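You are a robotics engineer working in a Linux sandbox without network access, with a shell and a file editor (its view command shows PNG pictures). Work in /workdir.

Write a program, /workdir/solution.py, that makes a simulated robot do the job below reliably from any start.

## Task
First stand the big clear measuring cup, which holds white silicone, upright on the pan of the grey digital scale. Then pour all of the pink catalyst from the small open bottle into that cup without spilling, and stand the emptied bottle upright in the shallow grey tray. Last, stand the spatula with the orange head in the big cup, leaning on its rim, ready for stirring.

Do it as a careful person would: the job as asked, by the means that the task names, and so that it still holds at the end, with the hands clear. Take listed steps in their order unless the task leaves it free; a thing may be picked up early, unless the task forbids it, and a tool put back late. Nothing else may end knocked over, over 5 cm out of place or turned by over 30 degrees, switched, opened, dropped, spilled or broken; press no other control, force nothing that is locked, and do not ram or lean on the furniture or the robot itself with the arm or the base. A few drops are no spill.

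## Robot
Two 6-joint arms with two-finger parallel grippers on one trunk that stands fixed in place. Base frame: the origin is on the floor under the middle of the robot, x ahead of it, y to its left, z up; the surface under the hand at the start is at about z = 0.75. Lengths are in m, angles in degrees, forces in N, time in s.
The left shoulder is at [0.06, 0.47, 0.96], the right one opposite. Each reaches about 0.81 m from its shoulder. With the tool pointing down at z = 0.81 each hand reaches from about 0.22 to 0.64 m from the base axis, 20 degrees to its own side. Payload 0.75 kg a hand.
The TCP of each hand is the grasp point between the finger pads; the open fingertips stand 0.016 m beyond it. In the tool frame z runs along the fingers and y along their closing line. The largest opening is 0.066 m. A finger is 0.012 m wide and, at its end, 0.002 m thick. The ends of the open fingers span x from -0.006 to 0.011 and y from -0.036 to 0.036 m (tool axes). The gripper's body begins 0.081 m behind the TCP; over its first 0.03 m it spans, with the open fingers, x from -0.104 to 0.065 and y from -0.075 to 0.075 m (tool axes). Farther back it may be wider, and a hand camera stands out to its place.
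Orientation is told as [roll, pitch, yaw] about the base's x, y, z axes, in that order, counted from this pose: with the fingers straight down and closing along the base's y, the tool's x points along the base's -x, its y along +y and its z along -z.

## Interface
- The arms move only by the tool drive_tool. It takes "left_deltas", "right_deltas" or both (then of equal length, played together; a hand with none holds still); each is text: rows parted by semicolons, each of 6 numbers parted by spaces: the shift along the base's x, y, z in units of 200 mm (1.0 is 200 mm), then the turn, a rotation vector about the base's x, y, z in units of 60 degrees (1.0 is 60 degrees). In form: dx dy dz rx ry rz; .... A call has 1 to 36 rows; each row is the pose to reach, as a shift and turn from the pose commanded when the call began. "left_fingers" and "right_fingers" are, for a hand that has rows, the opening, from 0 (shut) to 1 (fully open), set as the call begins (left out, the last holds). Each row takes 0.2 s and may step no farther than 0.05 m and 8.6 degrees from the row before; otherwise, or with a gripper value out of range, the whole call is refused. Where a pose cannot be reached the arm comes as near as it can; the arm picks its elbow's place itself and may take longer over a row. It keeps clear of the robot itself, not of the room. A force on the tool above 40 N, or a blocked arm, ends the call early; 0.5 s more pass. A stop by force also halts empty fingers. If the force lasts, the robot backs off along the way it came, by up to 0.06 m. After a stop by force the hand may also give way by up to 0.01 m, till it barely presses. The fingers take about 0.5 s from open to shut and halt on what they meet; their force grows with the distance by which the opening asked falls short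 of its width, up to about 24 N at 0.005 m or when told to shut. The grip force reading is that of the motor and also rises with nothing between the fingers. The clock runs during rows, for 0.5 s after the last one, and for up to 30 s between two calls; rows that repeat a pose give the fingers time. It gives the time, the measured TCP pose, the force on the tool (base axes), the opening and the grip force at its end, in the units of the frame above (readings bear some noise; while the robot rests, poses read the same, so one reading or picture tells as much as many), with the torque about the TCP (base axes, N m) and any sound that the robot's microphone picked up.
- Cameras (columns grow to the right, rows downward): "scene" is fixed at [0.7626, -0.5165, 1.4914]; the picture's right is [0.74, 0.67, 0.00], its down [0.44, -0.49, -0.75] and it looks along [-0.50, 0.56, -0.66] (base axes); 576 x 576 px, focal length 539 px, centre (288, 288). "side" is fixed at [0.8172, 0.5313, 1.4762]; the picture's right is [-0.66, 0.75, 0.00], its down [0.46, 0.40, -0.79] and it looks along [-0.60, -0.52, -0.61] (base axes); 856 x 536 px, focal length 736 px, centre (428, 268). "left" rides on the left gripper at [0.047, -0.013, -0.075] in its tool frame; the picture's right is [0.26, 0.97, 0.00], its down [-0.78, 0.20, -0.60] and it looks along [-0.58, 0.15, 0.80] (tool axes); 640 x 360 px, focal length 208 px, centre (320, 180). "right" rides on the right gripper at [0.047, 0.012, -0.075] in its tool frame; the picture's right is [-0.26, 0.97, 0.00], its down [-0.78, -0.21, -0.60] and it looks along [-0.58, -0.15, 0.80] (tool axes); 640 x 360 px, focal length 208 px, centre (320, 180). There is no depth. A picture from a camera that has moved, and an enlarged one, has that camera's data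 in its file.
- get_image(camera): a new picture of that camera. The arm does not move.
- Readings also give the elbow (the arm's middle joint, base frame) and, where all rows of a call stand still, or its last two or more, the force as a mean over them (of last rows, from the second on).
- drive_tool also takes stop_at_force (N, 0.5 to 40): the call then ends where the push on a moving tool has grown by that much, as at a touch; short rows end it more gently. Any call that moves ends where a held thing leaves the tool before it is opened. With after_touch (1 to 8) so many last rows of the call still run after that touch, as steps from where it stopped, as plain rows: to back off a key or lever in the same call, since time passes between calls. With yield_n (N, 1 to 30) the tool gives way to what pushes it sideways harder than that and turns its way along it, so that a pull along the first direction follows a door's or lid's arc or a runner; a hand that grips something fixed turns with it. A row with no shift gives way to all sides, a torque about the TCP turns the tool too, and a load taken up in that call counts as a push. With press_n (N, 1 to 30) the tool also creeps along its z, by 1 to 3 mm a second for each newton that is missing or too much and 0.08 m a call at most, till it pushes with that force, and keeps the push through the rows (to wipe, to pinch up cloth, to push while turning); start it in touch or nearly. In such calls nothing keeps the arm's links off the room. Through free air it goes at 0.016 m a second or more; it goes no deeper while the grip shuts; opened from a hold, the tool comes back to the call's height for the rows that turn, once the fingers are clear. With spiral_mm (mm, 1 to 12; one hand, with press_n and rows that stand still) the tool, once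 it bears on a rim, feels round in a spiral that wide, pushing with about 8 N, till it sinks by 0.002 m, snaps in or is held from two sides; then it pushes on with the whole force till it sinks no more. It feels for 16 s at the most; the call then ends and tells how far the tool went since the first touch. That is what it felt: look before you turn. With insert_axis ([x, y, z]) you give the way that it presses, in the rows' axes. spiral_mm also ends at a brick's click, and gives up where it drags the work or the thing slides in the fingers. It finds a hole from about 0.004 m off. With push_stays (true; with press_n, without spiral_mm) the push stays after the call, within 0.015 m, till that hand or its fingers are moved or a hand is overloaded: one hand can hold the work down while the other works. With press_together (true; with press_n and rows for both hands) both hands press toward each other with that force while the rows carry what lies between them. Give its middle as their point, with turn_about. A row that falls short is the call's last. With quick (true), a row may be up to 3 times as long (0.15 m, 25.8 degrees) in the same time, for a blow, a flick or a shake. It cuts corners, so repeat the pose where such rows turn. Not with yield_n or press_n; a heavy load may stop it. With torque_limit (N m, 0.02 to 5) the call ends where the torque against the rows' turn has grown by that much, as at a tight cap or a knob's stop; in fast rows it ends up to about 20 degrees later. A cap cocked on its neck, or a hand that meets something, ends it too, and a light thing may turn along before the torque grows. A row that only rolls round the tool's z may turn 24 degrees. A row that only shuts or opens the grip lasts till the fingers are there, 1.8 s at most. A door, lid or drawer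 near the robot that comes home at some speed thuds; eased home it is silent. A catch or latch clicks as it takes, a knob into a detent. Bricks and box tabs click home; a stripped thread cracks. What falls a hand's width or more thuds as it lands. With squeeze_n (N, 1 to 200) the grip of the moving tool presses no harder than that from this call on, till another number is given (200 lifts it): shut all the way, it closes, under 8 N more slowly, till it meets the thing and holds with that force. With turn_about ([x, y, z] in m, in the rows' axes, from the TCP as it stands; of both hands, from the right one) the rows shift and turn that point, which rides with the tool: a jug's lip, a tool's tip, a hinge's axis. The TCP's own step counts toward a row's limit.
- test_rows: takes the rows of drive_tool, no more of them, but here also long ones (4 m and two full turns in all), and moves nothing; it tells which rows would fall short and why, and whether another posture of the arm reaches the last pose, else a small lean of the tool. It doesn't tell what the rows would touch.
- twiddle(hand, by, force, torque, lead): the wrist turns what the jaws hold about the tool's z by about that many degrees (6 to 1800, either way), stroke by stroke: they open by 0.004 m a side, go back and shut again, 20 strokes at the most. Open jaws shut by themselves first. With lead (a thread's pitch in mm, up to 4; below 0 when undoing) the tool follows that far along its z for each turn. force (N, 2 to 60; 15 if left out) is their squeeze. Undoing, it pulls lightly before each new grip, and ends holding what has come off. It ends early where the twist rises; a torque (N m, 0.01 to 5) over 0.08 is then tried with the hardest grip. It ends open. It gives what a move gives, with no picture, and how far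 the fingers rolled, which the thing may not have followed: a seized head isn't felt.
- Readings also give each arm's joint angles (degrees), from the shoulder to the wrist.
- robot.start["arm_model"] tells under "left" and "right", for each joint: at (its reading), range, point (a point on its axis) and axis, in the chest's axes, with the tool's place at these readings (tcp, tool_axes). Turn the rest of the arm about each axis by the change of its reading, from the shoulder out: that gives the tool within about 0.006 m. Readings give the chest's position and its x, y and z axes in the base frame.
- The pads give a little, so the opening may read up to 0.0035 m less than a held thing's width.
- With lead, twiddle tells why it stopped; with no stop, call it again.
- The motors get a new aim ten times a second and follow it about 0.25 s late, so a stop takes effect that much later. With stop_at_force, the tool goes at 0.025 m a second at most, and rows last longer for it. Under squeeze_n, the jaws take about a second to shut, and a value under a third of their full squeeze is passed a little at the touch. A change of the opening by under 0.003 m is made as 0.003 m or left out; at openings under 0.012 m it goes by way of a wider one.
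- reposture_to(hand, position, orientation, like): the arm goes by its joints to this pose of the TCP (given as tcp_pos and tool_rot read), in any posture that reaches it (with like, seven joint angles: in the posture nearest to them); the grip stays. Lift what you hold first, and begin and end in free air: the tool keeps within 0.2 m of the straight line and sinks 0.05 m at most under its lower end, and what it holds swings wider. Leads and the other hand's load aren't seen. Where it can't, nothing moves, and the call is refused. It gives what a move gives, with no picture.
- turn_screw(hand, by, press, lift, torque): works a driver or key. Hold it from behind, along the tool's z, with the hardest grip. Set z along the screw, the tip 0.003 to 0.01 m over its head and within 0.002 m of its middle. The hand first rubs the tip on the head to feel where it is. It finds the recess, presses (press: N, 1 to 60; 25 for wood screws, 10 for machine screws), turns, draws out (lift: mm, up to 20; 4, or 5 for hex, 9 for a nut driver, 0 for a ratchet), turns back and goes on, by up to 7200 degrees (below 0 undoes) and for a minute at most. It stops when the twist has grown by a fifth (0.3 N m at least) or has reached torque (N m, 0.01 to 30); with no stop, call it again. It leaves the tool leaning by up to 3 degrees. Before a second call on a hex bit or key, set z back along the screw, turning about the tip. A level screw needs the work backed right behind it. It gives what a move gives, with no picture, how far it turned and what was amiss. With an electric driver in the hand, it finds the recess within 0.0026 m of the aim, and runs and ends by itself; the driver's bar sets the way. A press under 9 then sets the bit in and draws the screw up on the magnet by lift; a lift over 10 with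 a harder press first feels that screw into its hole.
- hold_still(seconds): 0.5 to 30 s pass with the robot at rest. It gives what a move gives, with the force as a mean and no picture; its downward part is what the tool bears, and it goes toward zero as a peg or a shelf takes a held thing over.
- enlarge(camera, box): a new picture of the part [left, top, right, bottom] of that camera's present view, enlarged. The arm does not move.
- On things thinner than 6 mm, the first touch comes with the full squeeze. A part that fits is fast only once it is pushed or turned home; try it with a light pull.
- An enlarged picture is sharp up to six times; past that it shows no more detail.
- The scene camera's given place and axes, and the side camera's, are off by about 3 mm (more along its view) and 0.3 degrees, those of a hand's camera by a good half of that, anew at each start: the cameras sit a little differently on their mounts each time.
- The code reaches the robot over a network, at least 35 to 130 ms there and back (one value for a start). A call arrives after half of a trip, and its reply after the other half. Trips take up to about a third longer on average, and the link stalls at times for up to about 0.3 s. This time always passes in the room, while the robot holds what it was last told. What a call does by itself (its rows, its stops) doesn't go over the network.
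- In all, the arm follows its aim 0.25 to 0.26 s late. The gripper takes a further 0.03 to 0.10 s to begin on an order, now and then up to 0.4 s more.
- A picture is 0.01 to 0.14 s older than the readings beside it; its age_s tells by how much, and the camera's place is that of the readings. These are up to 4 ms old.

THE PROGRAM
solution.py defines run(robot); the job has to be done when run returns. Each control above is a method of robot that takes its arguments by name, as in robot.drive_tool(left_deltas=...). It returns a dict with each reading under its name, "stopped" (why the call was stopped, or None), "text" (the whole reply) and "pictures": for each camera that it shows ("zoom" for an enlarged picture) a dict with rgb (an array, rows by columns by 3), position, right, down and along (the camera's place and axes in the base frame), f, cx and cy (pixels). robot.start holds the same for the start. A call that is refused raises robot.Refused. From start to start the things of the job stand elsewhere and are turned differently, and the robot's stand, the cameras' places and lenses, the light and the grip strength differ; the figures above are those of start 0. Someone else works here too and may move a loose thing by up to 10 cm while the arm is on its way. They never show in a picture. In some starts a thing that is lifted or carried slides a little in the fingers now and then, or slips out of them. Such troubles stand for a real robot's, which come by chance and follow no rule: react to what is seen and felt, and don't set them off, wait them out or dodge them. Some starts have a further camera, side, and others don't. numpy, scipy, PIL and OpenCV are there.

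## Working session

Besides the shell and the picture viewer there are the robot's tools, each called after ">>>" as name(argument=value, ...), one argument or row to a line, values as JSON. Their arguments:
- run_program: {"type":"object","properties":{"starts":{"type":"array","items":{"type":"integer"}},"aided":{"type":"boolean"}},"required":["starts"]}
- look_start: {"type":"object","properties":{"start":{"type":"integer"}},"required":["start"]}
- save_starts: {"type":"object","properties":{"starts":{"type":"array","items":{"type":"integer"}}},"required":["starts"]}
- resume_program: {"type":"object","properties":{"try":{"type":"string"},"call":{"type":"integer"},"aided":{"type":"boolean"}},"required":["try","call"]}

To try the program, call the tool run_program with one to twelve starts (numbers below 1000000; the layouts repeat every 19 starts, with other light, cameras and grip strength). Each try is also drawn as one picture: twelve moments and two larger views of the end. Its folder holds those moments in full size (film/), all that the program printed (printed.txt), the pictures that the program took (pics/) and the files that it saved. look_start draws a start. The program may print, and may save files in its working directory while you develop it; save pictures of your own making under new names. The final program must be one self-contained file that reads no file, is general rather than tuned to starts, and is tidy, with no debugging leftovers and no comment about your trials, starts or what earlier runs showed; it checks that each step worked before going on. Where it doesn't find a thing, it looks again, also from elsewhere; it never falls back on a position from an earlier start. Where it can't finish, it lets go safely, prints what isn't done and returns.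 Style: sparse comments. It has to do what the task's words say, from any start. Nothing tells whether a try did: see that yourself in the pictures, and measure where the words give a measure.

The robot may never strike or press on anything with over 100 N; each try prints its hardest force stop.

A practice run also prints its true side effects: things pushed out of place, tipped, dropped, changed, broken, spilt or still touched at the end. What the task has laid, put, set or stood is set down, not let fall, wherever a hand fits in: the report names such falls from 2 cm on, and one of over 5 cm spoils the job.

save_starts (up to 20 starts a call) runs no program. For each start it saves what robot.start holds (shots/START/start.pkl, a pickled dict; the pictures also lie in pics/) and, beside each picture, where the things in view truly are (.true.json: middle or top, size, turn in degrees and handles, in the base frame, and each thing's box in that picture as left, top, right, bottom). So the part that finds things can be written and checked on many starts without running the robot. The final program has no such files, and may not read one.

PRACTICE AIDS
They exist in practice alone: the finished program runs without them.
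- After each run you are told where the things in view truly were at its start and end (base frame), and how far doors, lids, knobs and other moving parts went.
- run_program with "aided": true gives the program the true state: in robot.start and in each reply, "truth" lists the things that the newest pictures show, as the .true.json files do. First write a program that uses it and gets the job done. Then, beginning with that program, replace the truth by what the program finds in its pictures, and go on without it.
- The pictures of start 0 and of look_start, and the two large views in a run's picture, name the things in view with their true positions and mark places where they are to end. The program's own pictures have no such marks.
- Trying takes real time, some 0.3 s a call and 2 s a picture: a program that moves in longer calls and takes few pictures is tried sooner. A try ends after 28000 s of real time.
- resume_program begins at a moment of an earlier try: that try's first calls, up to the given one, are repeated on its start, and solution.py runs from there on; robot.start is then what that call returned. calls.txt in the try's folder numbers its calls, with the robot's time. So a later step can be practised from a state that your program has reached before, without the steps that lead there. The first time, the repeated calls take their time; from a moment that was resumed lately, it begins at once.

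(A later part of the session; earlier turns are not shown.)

```bash
cd /workdir && cat src/a_head.py src/c_arm.py
```

```text
"""Cup onto the scale, catalyst into the cup, bottle into the tray, spatula into the cup."""
from collections import namedtuple
from copy import copy
from functools import partial

import cv2
import numpy as np
from scipy import ndimage
from scipy.spatial.transform import Rotation

X, Y, Z = np.eye(3)
FINGERS_DOWN = np.diag([-1.0, 1.0, -1.0])
FINGERTIP, WRIST = 0.016, 0.2
TABLE = 0.75

CUP_HEIGHT, CUP_RIM, CUP_FOOT, SILICONE = 0.122, 0.0475, 0.037, 0.046
BOTTLE_HEIGHT, BOTTLE_RADIUS, MOUTH_RADIUS = 0.108, 0.0225, 0.009
PAN_HEIGHT, PAN_HALF = 0.025, 0.068
TRAY_LENGTH, TRAY_WIDTH, TRAY_HEIGHT, TRAY_FLOOR = 0.18, 0.11, 0.022, 0.003
SPATULA_LENGTH, HEAD_LENGTH = 0.22, 0.08

Pose = namedtuple("Pose", "p R")


class Mishap(Exception):
    """Something went wrong that another attempt may put right."""


def turn(axis, degrees):
    return Rotation.from_rotvec(np.radians(degrees) * np.asarray(axis, float)).as_matrix()


def unit(v):
    return v / np.linalg.norm(v)


def flat(v):
    return np.array([v[0], v[1], 0.0])


def apart(a, b):
    return np.hypot(a[0] - b[0], a[1] - b[1])


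def bearing(v):
    return np.degrees(np.arctan2(v[1], v[0]))


def wrap(degrees):
    return (degrees + 180) % 360 - 180


def angle_between(a, b):
    return np.degrees(np.arccos(np.clip(unit(a) @ unit(b), -1, 1)))


# ---------------------------------------------------------------- arms

UP, STEEPER = np.eye(5)[2:4]
ROLL_LIMIT, LEAN_LIMIT = 174, 80


def stance(p, pitch, roll):
    """The tool stays in the arm's upright plane: pitch 90 points down, roll turns about the fingers."""
    return np.r_[p, pitch, roll]


def slide(grip, later):
    """How far the part of a thing that was between the pads has moved."""
    return np.linalg.norm(later.p - later.R @ grip.R.T @ grip.p)


class Hand:
    """Where a hand truly is: its readings, corrected by what its camera sees of known things."""

    def __init__(self, robot, side):
        self.robot, self.side = robot, side
        self.shoulder = np.add(robot.start["chest position"], robot.start["arm_model"][side]["point"][1])
        # Errors of the six joints, of the arm's place in the room and of the camera's place on the hand.
        self.errors = np.zeros(12)
        self.doubt = np.diag(np.r_[np.radians([1, 1, 1, 3, 2.5, 3.5]), [0.003] * 3, [0.002] * 3] ** 2)
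        self.read(robot.start)

    def heading(self, p):
        return bearing(p[:3] - self.shoulder)

    def outward(self, p):
        return unit(flat(p[:3] - self.shoulder))

    def leftward(self, p):
        return np.cross(Z, self.outward(p))

    def read(self, reply):
        p = np.array(reply[self.side + "_tcp_pos"], float)
        R = Rotation.from_euler("xyz", reply[self.side + "_tool_rot"], degrees=True).as_matrix() @ FINGERS_DOWN
        self.reading = Pose(p, R)
        self.width = reply[self.side + "_gripper_width"]
        self.upward_force = reply[self.side + "_contact_force"][2]
        self.joints = [float(q) for q in reply[self.side + "_joint angles"]]
        across, wrist = self.leftward(p), p - WRIST * R[:, 2]
        axes = np.array([Z, across, across, turn(across, -self.joints[5]) @ R[:, 2], across, R[:, 2]])
        pivots = np.array([self.shoulder, self.shoulder, reply[self.side + "_elbow"], wrist, wrist, wrist])
        self.effects = np.block([[np.cross(axes, p - pivots).T, np.eye(3), R], [axes.T, np.zeros((3, 6))]])
        self.reckon()

    def reckon(self):
        error = self.effects[:, :9] @ self.errors[:9]
        self.p, self.R = self.reading.p + error[:3], Rotation.from_rotvec(error[3:]).as_matrix() @ self.reading.R

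    def aim(self, view):
        """The hand camera's view, seen from its corrected place."""
        change, view = self.R @ self.reading.R.T, copy(view)
        view.eye = self.p + change @ (view.eye - self.reading.p) + self.R @ self.errors[9:]
        view.axes = view.axes @ change.T
        return view

    def learn(self, thing, seen, known, trusted):
        """A Kalman step from a thing that stands upright at a known place."""
        middle = seen.p + seen.R[:, 2] * thing.height / 2
        miss = np.r_[known.p + Z * thing.height / 2 - middle, np.cross(seen.R[:, 2], Z)[:2],
                     np.radians(wrap(bearing(known.R[:, 0]) - bearing(seen.R[:, 0])))]
        effects = self.effects + np.r_[np.cross(self.effects[3:].T, middle - self.p).T, np.zeros((3, 12))]
        expected = effects @ self.doubt @ effects.T
        noise = np.r_[0.003, 0.003, 0.003, np.radians([1.5, 1.5, 1.5 if thing.turns else 1e3])] ** 2
        if not trusted or (miss ** 2 / (np.diag(expected) + noise))[[0, 1, 5]].sum() > 12:
            noise[[0, 1, 5]] = 1e3
        gain = self.doubt @ effects.T @ np.linalg.inv(expected + np.diag(noise))
        self.errors += gain @ miss
        self.doubt -= gain @ effects @ self.doubt
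        self.reckon()

    def fit(self, view, thing, guess):
        variance = np.diag(self.effects @ self.doubt @ self.effects.T)
        shift = np.sqrt(variance[:3] + np.array([0.008, 0.008, 0.003]) ** 2)
        pose, score = self.aim(view).fit(thing, guess, shift, np.degrees(np.sqrt(variance[3:])) + 0.5, pivot=self.p)
        return pose if score > thing.enough else None

    def sight(self, thing, guess, learn=False, trusted=True, view=None):
        """The standing thing near the guess, or None."""
        view = view or take_view(self.robot, self.side)
        pose = self.fit(view, thing, guess)
        if pose and learn:
            self.learn(thing, pose, guess, trusted)
            pose = self.fit(view, thing, Pose(flat(pose.p + guess.p) / 2 + guess.p[2] * Z, guess.R))
        if pose is None:
            return None
        return Pose(pose.p + (pose.R[:, 2] - Z) * thing.height * 0.7, turn(Z, bearing(pose.R[:, 0])))

    def own_view(self):
        """The hand camera's view in the tool's axes."""
        view = self.aim(take_view(self.robot, self.side))
        view.eye, view.axes = self.R.T @ (view.eye - self.p), view.axes @ self.R
        return view

    def held(self, thing, grip):
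        """The present pose of a held thing in the tool's axes, or the earlier one if it does not show."""
        pose, score = self.own_view().fit(thing, grip, [0.012, 0.002, 0.01], [2, 7, 2], pivot=np.zeros(3))
        return pose if score > thing.enough else grip


class Arm(Hand):
    """The joints are soft, so what is commanded is the wanted stance plus an offset that is learnt on the way."""

    def __init__(self, robot, side):
        super().__init__(robot, side)
        self.inward = -np.sign(self.shoulder[1])
        self.links = np.linalg.norm(np.diff(robot.start["arm_model"][side]["point"][1::2], axis=0), axis=1)
        self.lose_track()

    def at(self, radius, heading, z):
        return flat(self.shoulder) + turn(Z, heading) @ X * radius + z * Z

    def frame(self, s):
        return turn(Z, self.heading(s)) @ turn(Y, s[3] - 90) @ FINGERS_DOWN @ turn(Z, s[4])

    def bringing(self, point, place, pitch, roll):
        """The stance that brings a point given in the tool's axes to this place."""
        s = stance(place, pitch, roll)
        for _ in range(6):
            s[:3] = place - self.frame(s) @ point
        return s

    def lose_track(self):
        """After a stop the commanded pose is known only roughly, until the next swing."""
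        p, R = self.reading
        pitch = np.degrees(np.arctan2(-R[2, 2], R[:, 2] @ self.outward(p)))
        rolled = self.frame(stance(p, pitch, 0)).T @ R
        self.command = stance(p, pitch, np.clip(bearing(rolled[:, 0]), -ROLL_LIMIT, ROLL_LIMIT))
        self.wanted = np.r_[self.p, self.command[3:]]
        self.offset = self.command - self.wanted

    def call(self, control, **arguments):
        try:
            reply = control(**arguments)
        except self.robot.Refused as refusal:
            self.wanted = self.command - self.offset
            raise Mishap(f"the {self.side} arm refused a move: {refusal}")
        self.read(reply)
        if reply["stopped"] or "out of reach" in reply["text"]:
            self.lose_track()
            raise Mishap(reply["stopped"] or f"the {self.side} hand fell short")

    def send(self, commands, **options):
        for first in range(0, len(commands), 36):
            part, back = commands[first:first + 36], self.frame(self.command).T
            rows = [np.r_[(s[:3] - self.command[:3]) / 0.2,
                          Rotation.from_matrix(self.frame(s) @ back).as_rotvec(degrees=True) / 60] for s in part]
            text = "; ".join(" ".join(f"{value:.6f}" for value in row) for row in rows)
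            self.call(self.robot.drive_tool, **{self.side + "_deltas": text}, **options)
            self.command = part[-1]

    def suits(self, s):
        """Whether the stance is within reach, with the wrist not quite straight."""
        out = apart(s, self.shoulder) - WRIST * np.cos(np.radians(s[3]))
        up = s[2] - self.shoulder[2] + WRIST * np.sin(np.radians(s[3]))
        span, lean = np.hypot(out, up), bearing([up, out])
        if span > 0.99 * self.links.sum():
            return False
        cosines = (span ** 2 + self.links ** 2 - self.links[::-1] ** 2) / (2 * span * self.links)
        upper, fore = np.degrees(np.arccos(np.minimum(cosines, 1)))
        return lean - upper < LEAN_LIMIT and abs(s[3] + 90 - lean - fore) > 3

    def feasible(self, s):
        """Keeps a command off the robot's own deck, and changes its pitch as little as the arm needs."""
        nearest = np.interp(s[2], [0.815, 0.865, 0.9], [0.255 + 0.03 * np.cos(np.radians(s[3])), 0.2, 0])
        s = np.r_[max(s[0], nearest), s[1:4], np.clip(s[4], -ROLL_LIMIT, ROLL_LIMIT)]
        options = (s + change * STEEPER for change in sorted(np.arange(-25, 8, 0.5), key=abs))
        return next(filter(self.suits, options), s)

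    def want(self, s):
        """Takes the stance as the wanted one, and returns the command for it."""
        command = self.feasible(s + self.offset)
        self.wanted = stance(s[:3], command[3] - self.offset[3], s[4])
        return command

    def swing(self, s):
        """Goes by the joints, with the forearm unrolled."""
        command = self.want(s)
        angles = Rotation.from_matrix(self.frame(command) @ FINGERS_DOWN.T).as_euler("xyz", degrees=True)
        self.call(self.robot.reposture_to, hand=self.side, position=command[:3].tolist(), orientation=angles.tolist(),
                  like=[*self.joints[:4], 0.0, 0.0, float(command[4] * self.inward)])
        self.command = command

    def go(self, s, pace=1.0):
        """Moves smoothly, on a path that is straight in radius, heading and height."""
        a, b = (np.r_[apart(c, self.shoulder), self.heading(c), c[2:]] for c in (self.command, self.want(s)))
        length = np.linalg.norm([b[0] - a[0], b[2] - a[2], np.radians(b[1] - a[1]) * max(a[0], b[0])])
        turning = abs(b[1] - a[1]) + np.linalg.norm(b[3:] - a[3:])
        shares = np.linspace(0, 1, int(max(length / 0.025, turning / 4) / pace) + 3)[1:]
        path = a + np.outer(shares ** 2 * (3 - 2 * shares), b - a)
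        self.send([self.feasible(stance(self.at(*c[:3]), *c[3:])) for c in path])

    def shortfall(self):
        twist = Rotation.from_matrix(self.frame(self.wanted) @ self.R.T).as_rotvec(degrees=True)
        level = self.R[:, 2] * [1, 1, 0.1]
        return np.r_[self.wanted[:3] - self.p, twist @ self.leftward(self.p), twist @ level / (self.R[:, 2] @ level)]

    def correct(self, gain=1.0):
        limit = np.array([0.04, 0.04, 0.05, 10, 12])
        self.offset = np.clip(self.offset + gain * self.shortfall(), 0.02 * UP - limit, 0.02 * UP + limit)

    def settle(self, s, pace=1.0, within=0.003):
        if not np.allclose(s, self.wanted):
            self.go(s, pace)
        for _ in range(3):
            if np.all(np.abs(self.shortfall()) < within * np.array([1, 1, 1, 600, 600])):
                return
            self.correct()
            self.go(s, pace)

    def touch_down(self, s, margin=0.014, depth=0.02, relief=0.0):
        """Comes down in short steps until the hand is borne, eases off, and tells how far above the stance it is."""
        if self.p[2] > s[2] + margin + 0.012:
            self.go(s + (margin + 0.008) * UP, 0.5)
            self.offset[2] -= max(self.p[2] - self.wanted[2], 0)
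        self.go(s + min(margin, self.p[2] - s[2]) * UP, 0.5)
        free_lag, free_force = 0.005, 8.0
        while self.p[2] > s[2] - depth:
            height = self.p[2]
            self.go(self.wanted - 0.002 * UP)
            lag = self.p[2] - self.command[2]
            if lag > free_lag + 0.005 and height - self.p[2] < 0.001 or self.upward_force > free_force + 7:
                self.go(self.wanted + (max(lag - free_lag, 0.001) + relief) * UP)
                break
            if height - self.p[2] > 0.0012:
                free_lag, free_force = lag, np.clip(self.upward_force, 6, 12)
        return self.p[2] - s[2]

    def rise(self, z, pace=1.0):
        if self.wanted[2] < z:
            self.settle(self.wanted + (z - self.wanted[2]) * UP, pace, within=0.015)

    def overhead(self, s):
        radius = np.clip(apart(s, self.shoulder), 0.22, 0.46 + 0.2 * np.cos(np.radians(s[3])))
        return stance(self.at(radius, self.heading(s), max(1.06, s[2])), *s[3:])

    def withdraw(self):
        self.rise(0.91)
        self.settle(self.overhead(self.wanted), within=0.05)

    def travel(self, s, within=0.008):
        """Goes up, across above all that stands on the table, and down."""
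        self.withdraw()
        self.offset = 0.003 * UP
        self.swing(self.overhead(s))
        self.correct()
        self.settle(s, within=within)

    def park(self):
        home = stance(self.at(0.24, 10 * self.inward, 1.08), 90, 0)
        if not np.allclose(home, self.wanted):
            self.travel(home, 0.05)

    def fingers(self, opening):
        self.send([self.command] * 4, **{self.side + "_fingers": opening})

    def look_around(self, thing, floor):
        for radius, heading in ((0.25, 35), (0.25, 0), (0.3, 60), (0.45, 45), (0.45, 10)):
            self.travel(stance(self.at(radius, heading * self.inward, 1.08), 90, 0), 0.05)
            view = take_view(self.robot, self.side)
            for guess in self.aim(view).search(thing, floor):
                pose = self.sight(thing, guess, learn=True, trusted=False, view=view)
                if pose:
                    return Pose(flat(pose.p) + guess.p[2] * Z, pose.R)
        return None
```

```bash
cd /workdir && cat src/d_job.py src/z_debug.py
```

```text
# ---------------------------------------------------------------- the job

CUP_GRIP, CUP_WALL = 0.087, 0.0435
BOTTLE_GRIP, BOTTLE_DEPTH, BOTTLE_PITCH, POUR_PITCH = 0.052, 0.008, 36, 5
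SPATULA_GRIP = 0.165
HALF_OPEN = 0.6
OFF_PAN = 0.035
MISHAPS_BORNE, SAME_MISHAPS_BORNE = 10, 4


class Load:
    """A thing in the fingers: where it came from, and its pose in the tool's axes."""

    def __init__(self, arm, thing, pose, widths, opening):
        self.arm, self.thing, self.widths, self.opening = arm, thing, widths, opening
        self.source, (self.pitch, self.roll) = pose.p, arm.wanted[3:]
        frame, place = arm.frame(arm.wanted), flat(arm.wanted) + arm.p[2] * Z
        self.first = self.grip = Pose(frame.T @ (pose.p - place), frame.T @ pose.R)

    def seize(self):
        self.arm.fingers(0)
        self.check()
        self.first = self.grip

    def gripped(self):
        return self.widths[0] < self.arm.width < self.widths[1]

    def check(self, limit=np.inf):
        """Follows a slide between the pads; one beyond the limit calls for a new grip."""
        if not self.gripped():
            raise Mishap(f"the {self.thing.name} is not in the grip")
        self.grip = self.arm.held(self.thing, self.grip)
        if slide(self.first, self.grip) > limit:
            raise Mishap(f"the {self.thing.name} has slid in the fingers")

    def point(self, own):
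        return self.grip.p + self.grip.R @ own

    def standing(self, place):
        """The stance in which the thing stands at this place as it stood before."""
        turned = Rotation.from_matrix(self.grip.R @ self.first.R.T).as_rotvec(degrees=True)[1]
        pitch = self.pitch + np.clip(-turned * np.cos(np.radians(self.roll)), -8, 20)
        return self.arm.bringing(self.grip.p, place, pitch, self.roll)


class Job:
    def __init__(self, robot):
        self.robot = robot
        self.left, self.right = Arm(robot, "left"), Arm(robot, "right")
        self.room = RoomCameras(robot)
        self.scale = self.cup = self.tray = self.load = None
        self.cup_look, self.bottle_look, self.spatula_put_in = CUP, BOTTLE, False
        self.to_do = [self.stand_cup_on_scale, self.pour_catalyst_into_cup,
                      self.stand_bottle_in_tray, self.stand_spatula_in_cup]

    # ------------------------------------------------------------ finding

    def floor(self, thing, x, y):
        if self.scale is None or thing is SCALE:
            return TABLE + 0 * x
        return TABLE + PAN_HEIGHT * (np.maximum(abs(x - self.scale.p[0]), abs(y - self.scale.p[1])) < PAN_HALF)

    def locate(self, thing, arm):
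        pose = self.room.find(thing, self.floor)
        if pose is None:
            arm.park()
            pose = (self.room.find(thing, self.floor) or self.room.comb(thing, self.floor)
                    or arm.look_around(thing, self.floor))
        if pose is None:
            raise Mishap(f"the {thing.name} is not to be found")
        return pose

    def visit(self, arm, thing, stance_for):
        """Goes to look at the thing with the hand's camera."""
        pose = self.locate(thing, arm)
        arm.travel(stance_for(pose))
        pose = arm.sight(thing, pose, learn=True)
        if pose is None:
            raise Mishap(f"the {thing.name} is not where it was")
        return pose

    @staticmethod
    def home_in(arm, thing, pose, stance_for):
        for _ in range(3):
            arm.settle(stance_for(pose), within=0.005)
            guess, pose = pose, arm.sight(thing, pose)
            if pose is None:
                raise Mishap(f"the {thing.name} is not where it was")
            if apart(pose.p, guess.p) < 0.008:
                break
        return pose

    def follow_up(self, thing, pose):
        """The same pose, or the thing's new one if it has been moved."""
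        now = None if self.room.still_see(thing, pose) else self.room.find(thing, self.floor)
        return now if now and apart(now.p, pose.p) > 0.015 else pose

    def cup_has_moved(self):
        before, self.cup = self.cup, self.follow_up(self.cup_look, self.cup)
        if apart(self.cup.p, self.scale.p) > OFF_PAN:
            self.to_do.insert(0, self.stand_cup_on_scale)
            raise Mishap("the cup is off the pan")
        return self.cup is not before

    def tray_has_moved(self):
        before, self.tray = self.tray, self.follow_up(TRAY, self.tray)
        return self.tray is not before

    # ------------------------------------------------------------ holding

    def pick_up(self, arm, thing, pose, widths, opening):
        """Shuts the fingers if the thing is still between them, and lifts it a little to try the grip."""
        now = arm.sight(thing, pose)
        if now is None or apart(now.p, pose.p) > 0.012:
            raise Mishap(f"the {thing.name} is not between the fingers")
        self.load = Load(arm, thing, pose, widths, opening)
        self.load.seize()
        arm.rise(arm.p[2] + 0.028, 0.4)
        self.load.check(0.012)

    def set_down(self, place):
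        if abs(self.load.arm.touch_down(self.load.standing(place))) > 0.015:
            raise Mishap(f"the {self.load.thing.name} does not rest where it should")
        self.release()

    def release(self, opening=None):
        self.load.arm.fingers(opening or self.load.opening)
        self.load = None

    def put_back(self):
        load, arm = self.load, self.load.arm
        home = load.standing(load.source)
        if arm.width > load.widths[0] and np.linalg.norm(arm.p - home[:3]) > 0.008:
            if apart(arm.p, home) > 0.04:
                if load.thing is SPATULA and arm.wanted[3] < 45:
                    arm.rise(1.12, 0.5)
                elif load.thing is BARE_BOTTLE:
                    arm.go(np.r_[arm.wanted[:4], home[4]] + 0.04 * UP)
                arm.withdraw()
                arm.go(arm.overhead(home), 0.6)
            if arm.p[2] > home[2] + 0.06:
                arm.settle(home + 0.05 * UP, 0.6)
                load.grip = arm.held(load.thing, load.grip)
            arm.touch_down(load.standing(load.source))
        self.release()

    def clear_hands(self):
        for _ in range(3):
            try:
                if self.load:
                    self.put_back()
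                self.left.park()
                self.right.park()
                return
            except Mishap:
                continue

    # ------------------------------------------------------------ the cup

    def stand_cup_on_scale(self):
        arm, thing = self.left, self.cup_look

        def pinch(foot, side, above):
            """One finger inside the cup and one outside; side 0 is the near wall."""
            place = foot - turn(Z, side) @ arm.outward(foot) * CUP_WALL + (CUP_GRIP + above) * Z
            roll = wrap(90 - side + arm.heading(place) - arm.heading(foot))
            return stance(place, 90 - 4 * np.cos(np.radians(side)), roll)

        def side_for(cup):
            return 0 if apart(cup.p, arm.shoulder) > 0.25 and cup.p[0] > 0.27 else 180

        def pan():
            return flat(self.scale.p) + (TABLE + PAN_HEIGHT) * Z

        arm.fingers(HALF_OPEN)
        self.cup = None
        self.scale = self.scale or self.visit(arm, SCALE, lambda scale: pinch(scale.p, 30, 0.125))
        cup = self.visit(arm, thing, lambda cup: pinch(cup.p, side_for(cup), 0.09))
        side = 0 if arm.wanted[4] > 0 else 180
        cup = self.home_in(arm, thing, cup, lambda cup: pinch(cup.p, side, 0.07))
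        arm.settle(pinch(cup.p, side, 0), 0.5)
        self.pick_up(arm, thing, cup, (0.001, 0.012), HALF_OPEN)
        arm.rise(self.load.standing(pan())[2] + 0.04, 0.4)
        self.load.check(0.02)
        self.scale = self.follow_up(SCALE, self.scale)
        arm.settle(self.load.standing(pan() + 0.04 * Z), 0.5)
        self.load.check()
        self.set_down(pan())
        arm.settle(arm.wanted + 0.085 * UP, 0.5, 0.015)
        cup = arm.sight(thing, Pose(pan(), np.eye(3)))
        arm.park()
        self.scale = self.follow_up(SCALE, self.scale)
        if apart((cup or self.locate(thing, arm)).p, pan()) > 0.025:
            raise Mishap("the cup does not stand well on the pan")

    # ------------------------------------------------------------ the bottle

    def face_cup(self):
        """Looks at the cup from where the right hand will work over it."""
        arm = self.right
        self.cup = self.cup or self.visit(
            arm, self.cup_look, lambda cup: stance(cup.p - 0.05 * arm.outward(cup.p) + 0.22 * Z, POUR_PITCH, -160))

    def face_tray(self):
        arm = self.right
        self.tray = self.tray or self.visit(
            arm, TRAY, lambda tray: stance(tray.p - 0.04 * arm.outward(tray.p) + 0.2 * Z, 25, -160))

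    def take_bottle(self):
        arm, thing = self.right, self.bottle_look

        def behind(bottle, distance):
            radius = max(apart(bottle.p, arm.shoulder) + BOTTLE_DEPTH - distance, 0.29)
            place = arm.at(radius, arm.heading(bottle.p), bottle.p[2] + BOTTLE_GRIP + 0.3 * distance)
            return stance(place, BOTTLE_PITCH, 0)

        arm.fingers(1)
        bottle = self.visit(arm, thing, lambda bottle: behind(bottle, 0.11))
        bottle = self.home_in(arm, thing, bottle, lambda bottle: behind(bottle, 0.06))
        arm.settle(behind(bottle, 0), 0.4)
        self.pick_up(arm, BARE_BOTTLE, bottle, (0.01, 0.05), 1)
        clear = arm.wanted[:3] - 0.02 * arm.outward(arm.p) - 0.015 * arm.leftward(arm.p)
        arm.settle(stance(flat(clear) + 1.0 * Z, BOTTLE_PITCH, 0), 0.5, 0.015)
        self.load.check(0.02)

    def pour_catalyst_into_cup(self):
        arm = self.right

        def tipped(roll, above):
            """Rolled on its side, the hand is pitched more steeply to keep its rail off the cup's rim."""
            spout, pitch = self.load.point((BOTTLE_HEIGHT + 0.016) * Z), np.interp(-roll, [110, 170], [16, POUR_PITCH])
            s = arm.bringing(spout, self.cup.p - 0.01 * arm.outward(self.cup.p), pitch, roll)
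            s[2] = self.cup.p[2] + CUP_HEIGHT + above
            return s

        arm.fingers(1)
        self.face_tray()
        self.face_cup()
        self.take_bottle()
        self.cup_has_moved()
        for _ in range(3):
            arm.settle(tipped(0, 0.11), 0.5, 0.01)
            self.load.check(0.02)
            arm.go(tipped(-25, 0.095), 0.5)
            arm.settle(tipped(-50, 0.075), 0.5)
            if not self.cup_has_moved():
                break
            arm.rise(arm.wanted[2] + 0.05, 0.5)
        self.load.check()
        for roll in range(-65, -171, -15):
            arm.correct(0.7)
            arm.go(tipped(roll, 0.075), 0.35)
            if roll < -100:
                self.cup_look, self.bottle_look = MIXTURE, BARE_BOTTLE
        self.let_drain()
        arm.settle(tipped(-170, 0.11), 0.5, 0.015)
        for roll in (-130, -90, -50, 0):
            arm.correct(0.7)
            arm.go(tipped(roll, 0.11))

    def let_drain(self):
        """Waits until no catalyst shows in the shoulder of the upturned bottle."""
        shoulder = np.array([[self.load.point(p) for p in np.r_[ring(0.004, 0.084), ring(0.008, 0.078)]]])
        for _ in range(4):
            self.robot.hold_still(seconds=5)
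            if self.right.own_view().share_of(PINK, shoulder)[0] < 0.4:
                break

    def spot_in_tray(self):
        """Near the tray's middle, but within the arm's reach and out of the hand's way to the cup."""
        shifts = np.array(patch(np.linspace(-0.04, 0.04, 17), np.linspace(-0.012, 0.012, 5), 0))
        spots = flat(self.tray.p) + shifts @ self.tray.R.T + (TABLE + TRAY_FLOOR) * Z
        costs = [np.linalg.norm(shift) + 6 * max(0.295 - spot[0], 0) + 3 * max(0.19 - apart(spot, self.scale.p), 0)
                 for shift, spot in zip(shifts, spots)]
        return spots[np.argmin(costs)]

    def stand_bottle_in_tray(self):
        arm = self.right
        if self.load is None:
            self.take_bottle()
        self.load.check()
        arm.go(self.load.standing(self.spot_in_tray() + 0.19 * Z), 0.6)
        self.tray_has_moved()
        for _ in range(3):
            self.load.check()
            arm.settle(self.load.standing(self.spot_in_tray() + 0.055 * Z), 0.6)
            if not self.tray_has_moved():
                break
        self.load.check()
        spot = self.spot_in_tray()
        self.set_down(spot)
        start, back = arm.wanted, np.r_[-arm.outward(arm.p), 0, 0]
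        arm.go(start + 0.06 * UP + 0.035 * back, 0.4)
        arm.settle(start + 0.07 * UP + 0.1 * back, 0.6, 0.015)
        bottle = arm.sight(BARE_BOTTLE, Pose(spot, np.eye(3)))
        arm.park()
        self.tray_has_moved()
        room = np.array([TRAY_LENGTH, TRAY_WIDTH]) / 2 - BOTTLE_RADIUS
        bottle = bottle or self.locate(BARE_BOTTLE, arm)
        if np.any(abs((bottle.p - self.tray.p) @ self.tray.R)[:2] > room):
            raise Mishap("the bottle does not stand in the tray")

    # ------------------------------------------------------------ the spatula

    def take_spatula(self):
        arm = self.right

        def over(spatula, above):
            place = flat(spatula.p + spatula.R[:, 0] * (SPATULA_LENGTH / 2 - SPATULA_GRIP))
            roll = wrap(arm.heading(place) - bearing(spatula.R[:, 0]))
            return stance(place + (spatula.p[2] + FINGERTIP + above) * Z, 90, roll)

        arm.fingers(HALF_OPEN)
        spatula = self.visit(arm, SPATULA, lambda spatula: over(spatula, 0.13))
        spatula = self.home_in(arm, SPATULA, spatula, lambda spatula: over(spatula, 0.055))
        arm.settle(over(spatula, 0.04))
        arm.touch_down(over(spatula, 0), margin=0.012, relief=0.003)
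        self.pick_up(arm, SPATULA, spatula, (0.005, 0.019), HALF_OPEN)

    def put_spatula_in(self):
        arm = self.right

        def tip_at(height, pitch, across=0.0):
            """The head hangs down; the handle leans away from the hand and toward one finger."""
            lean = unit(1.8 * arm.outward(self.cup.p) + side * arm.leftward(self.cup.p))
            tip = self.load.point([SPATULA_LENGTH / 2, 0, 0.004])
            return arm.bringing(tip, self.cup.p + height * Z - across * lean, pitch, side * 168)

        self.face_cup()
        self.take_spatula()
        side = 1 if arm.wanted[4] > 0 else -1
        arm.withdraw()
        arm.go(stance(arm.at(0.42, arm.heading(arm.p), 1.06), 90, side * 168))
        self.cup_has_moved()
        arm.go(stance(arm.at(0.45, arm.heading(self.cup.p), 1.13), 15, side * 168), 0.7)
        for _ in range(3):
            self.load.check()
            arm.settle(tip_at(CUP_HEIGHT + 0.035, 5), 0.5)
            if not self.cup_has_moved():
                break
        self.load.check()
        arm.settle(tip_at(CUP_HEIGHT + 0.025, 5), 0.5)
        arm.settle(tip_at(0.07, 14, 0.005), 0.4)
        arm.settle(tip_at(0.025, 21, 0.014), 0.4)
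        if arm.touch_down(tip_at(0.003, 22, 0.015), depth=0.012) > 0.04:
            raise Mishap("the spatula has not reached the bottom of the cup")
        self.release(1)
        self.spatula_put_in = True
        self.robot.hold_still(seconds=2)
        arm.go(arm.wanted + np.r_[arm.R @ [0.08, 0, -0.03], 0, 0], 0.4)
        arm.settle(stance(self.cup.p - 0.13 * arm.outward(self.cup.p) + 0.3 * Z, *arm.wanted[3:]), 0.6, 0.02)
        arm.park()

    def stand_spatula_in_cup(self):
        if not self.spatula_put_in:
            self.put_spatula_in()
        self.cup = self.follow_up(self.cup_look, self.cup)
        if not self.spatula_leans_in_cup():
            self.spatula_put_in = False
            raise Mishap("the spatula does not stand in the cup")
        if apart(self.cup.p, self.scale.p) > OFF_PAN:
            print("Not done: the cup has not stayed on the pan")

    def spatula_leans_in_cup(self):
        """Looks for the handle along every line that rises from the cup's bottom over its rim."""
        rims = np.vstack([ring(CUP_RIM - inset, CUP_HEIGHT, np.arange(0, 360, 4)) for inset in (0.002, 0.008)])
        tips = np.vstack([ring(radius, 0.003, np.arange(0, 360, 20)) for radius in (0.015, 0.03)])
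        ways = rims[:, None] - tips
        ways /= np.linalg.norm(ways, axis=2, keepdims=True)
        lines = (tips[:, None] + ways[:, :, None] * np.linspace(0.13, 0.21, 12)[:, None]).reshape(-1, 12, 3)
        for name in self.room.views:
            view = self.room.close_up(name, self.cup.p + 0.1 * Z, 0.14)
            cup, score = view.fit_on_table(self.cup_look, self.cup)
            if view.share_of(TEAL, lines + (cup if score > self.cup_look.enough else self.cup).p).max() > 0.6:
                return True
        return False


def run(robot):
    job, mishaps = Job(robot), []
    job.clear_hands()
    while job.to_do and len(mishaps) < MISHAPS_BORNE:
        step = job.to_do[0]
        try:
            step()
            job.to_do.remove(step)
        except Mishap as mishap:
            mishaps.append(str(mishap))
            job.clear_hands()
            if job.load or mishaps[-SAME_MISHAPS_BORNE:] == [str(mishap)] * SAME_MISHAPS_BORNE:
                break
    if job.to_do:
        print("Not done:", ", ".join(step.__name__.replace("_", " ") for step in job.to_do), f"({mishaps[-1]})")


# ================================================================ DEBUG HARNESS
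import traceback, pickle, time
np.set_printoptions(suppress=True, linewidth=250, precision=3)
_S = dict(n=0, truth={}, t=0, log=[], fits=[], last=None, lines=[], track=[])
_NAMES = {'big measuring cup': 'cup', 'catalyst bottle': 'bottle', 'drying tray': 'tray', 'mixing spatula': 'spatula', 'digital scale': 'scale'}
def _say(*a):
    _S['lines'].append('%6.1f ' % _S['t'] + ' '.join(str(x) for x in a))
class _Robot:
    def __init__(s, r):
        s._r = r; s.start = r.start; s.Refused = r.Refused; s._note(r.start)
        if globals().get('_NO_SIDE'):
            s.start = dict(r.start, pictures={k: v for k, v in r.start['pictures'].items() if k != 'side'})
    def _note(s, r):
        _S['t'] = r.get('t', _S['t'])
        for t in r.get('truth', []):
            if t['name'] in _NAMES:
                k = _NAMES[t['name']]; o = _S['truth'].get(k)
                if o is None or np.abs(np.subtract(o['centre'], t['centre'])).max() > .0015 or abs(o['tilt'] - t['tilt']) > 1:
                    _say('      TRUE', k, t['centre'], 'yaw', t['yaw'], 'tilt', t['tilt']); _S['truth'][k] = t
    def __getattr__(s, name):
        def call(**kw):
            r = getattr(s._r, name)(**kw); s._note(r); _S['calls'] = _S.get('calls', 0) + 1
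            if name in ('get_image', 'enlarge'):
                _S['n'] += 1; _S['last'] = kw['camera'] + ('+' if name == 'enlarge' else '')
            extra = {k: v for k, v in r.items() if not any(x in k for x in ('allow', 'stops so', 'left_', 'right_', 'chest', 'truth', 'pictures', 'text', 'stopped', 'age')) and k != 't'}
            if r.get('stopped') or (extra and name not in ('get_image', 'enlarge')): _say('  !!', name, r.get('stopped'), extra)
            _S['reply'] = r; _S['track'].append((_S['t'], name, dict(_S['truth']), [(a.p, a.R, a.width) for a in _S.get('arms', [])]))
            return r
        return call
def _wrap(cls, name, after):
    f = getattr(cls, name)
    def g(self, *a, **k):
        r = f(self, *a, **k); after(self, r, *a, **k); return r
    g.__name__ = name; setattr(cls, name, g)
def _view(self, r, picture): self.n, self.cam = _S['n'], _S['last']
_wrap(View, '__init__', _view)
def _fit(self, r, thing, guess, *a, **k):
    _S['fits'].append((self.n, self.cam, thing.name, tuple(guess), tuple(r[0]), float(r[1]), a, k, dict(_S['truth']), self.eye, self.axes))
    if self.cam not in ('scene', 'side'):
        _say('    fit', self.n, self.cam, thing.name, '%.2f' % r[1], 'seen %.2f' % self.share_seen(thing, r[0]), r[0].p, 'up', np.degrees(r[0].R[:2, 2]).round(1), 'yaw %.0f' % bearing(r[0].R[:, 0]))
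_wrap(View, 'fit', _fit)
def _go(self, r, s, *a, **k):
    rr = _S['reply']
    _say('        go', self.side[0], s, 'err', ((self.p - s[:3]) * 1000).round(1), 'off', (self.offset * [1000, 1000, 1000, 1, 1]).round(0), 'F', rr[self.side + '_contact_force'], 'w', self.width, 'q', np.round(self.joints).astype(int), '#%d' % _S['calls'])
_wrap(Arm, 'go', _go)
_wrap(Arm, 'swing', _go)
_wrap(Arm, 'fingers', lambda s, r, o: _say('  fingers', s.side, o, s.width))
_wrap(Arm, 'touch_down', lambda s, r, *a, **k: _say('  touch', s.side, round(r * 1000, 1)))
_wrap(Hand, 'sight', lambda s, r, t, *a, **k: _say('  sight', t.name, r and r.p))
_wrap(Hand, 'learn', lambda s, r, *a: _say('  learn', s.side, np.degrees(s.errors[:6]).round(1), (s.errors[6:] * 1000).round(1)))
_wrap(Hand, 'held', lambda s, r, t, g: _say('  held blind') if r is g else slide(g, r) < .004 or _say('  held', t.name, r and ((r.p - g.p) * 1000).round(1), 'turn', r and Rotation.from_matrix(r.R @ g.R.T).as_rotvec(degrees=True).round(1)))
_wrap(RoomCameras, 'find', lambda s, r, t, *a, **k: _say('  find', t.name, r and r.p))
_wrap(RoomCameras, 'comb', lambda s, r, t, *a, **k: _say('  comb', t.name, r and r.p))
_wrap(RoomCameras, 'still_see', lambda s, r, t, *a, **k: _say('  still', t.name, r))
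_wrap(View, 'share_of', lambda s, r, *a: _say('  share', s.n, s.cam, r.max().round(2)))
_wrap(Job, '__init__', lambda s, r, *a: _S.update(arms=[s.left, s.right]))
for _n in ('stand_cup_on_scale', 'pour_catalyst_into_cup', 'stand_bottle_in_tray', 'stand_spatula_in_cup'): _wrap(Job, _n, lambda s, r, _n=_n: _say('DONE', _n))
_init = Mishap.__init__
def _mishap(self, *a): _init(self, *a); _say('MISHAP', *a)
Mishap.__init__ = _mishap
_run = run
def run(robot):
    t0 = time.time()
    try:
        _run(_Robot(robot))
    except Exception:
        _say('CRASH', traceback.format_exc())
    open('trace.txt', 'w').write('\n'.join(_S['lines']) + '\n')
    pickle.dump(_S['track'], open('track.pkl', 'wb'))
    pickle.dump(_S['fits'], open('fits.pkl', 'wb'))
    print('t', _S['t'], 'real %.0f' % (time.time() - t0), 'pics', _S['n'], 'done', sum('DONE' in l for l in _S['lines']), [l.strip()[:60].replace('MISHAP the ', '') for l in _S['lines'] if 'MISHAP' in l or 'CRASH' in l or 'STUCK' in l][:5])
```

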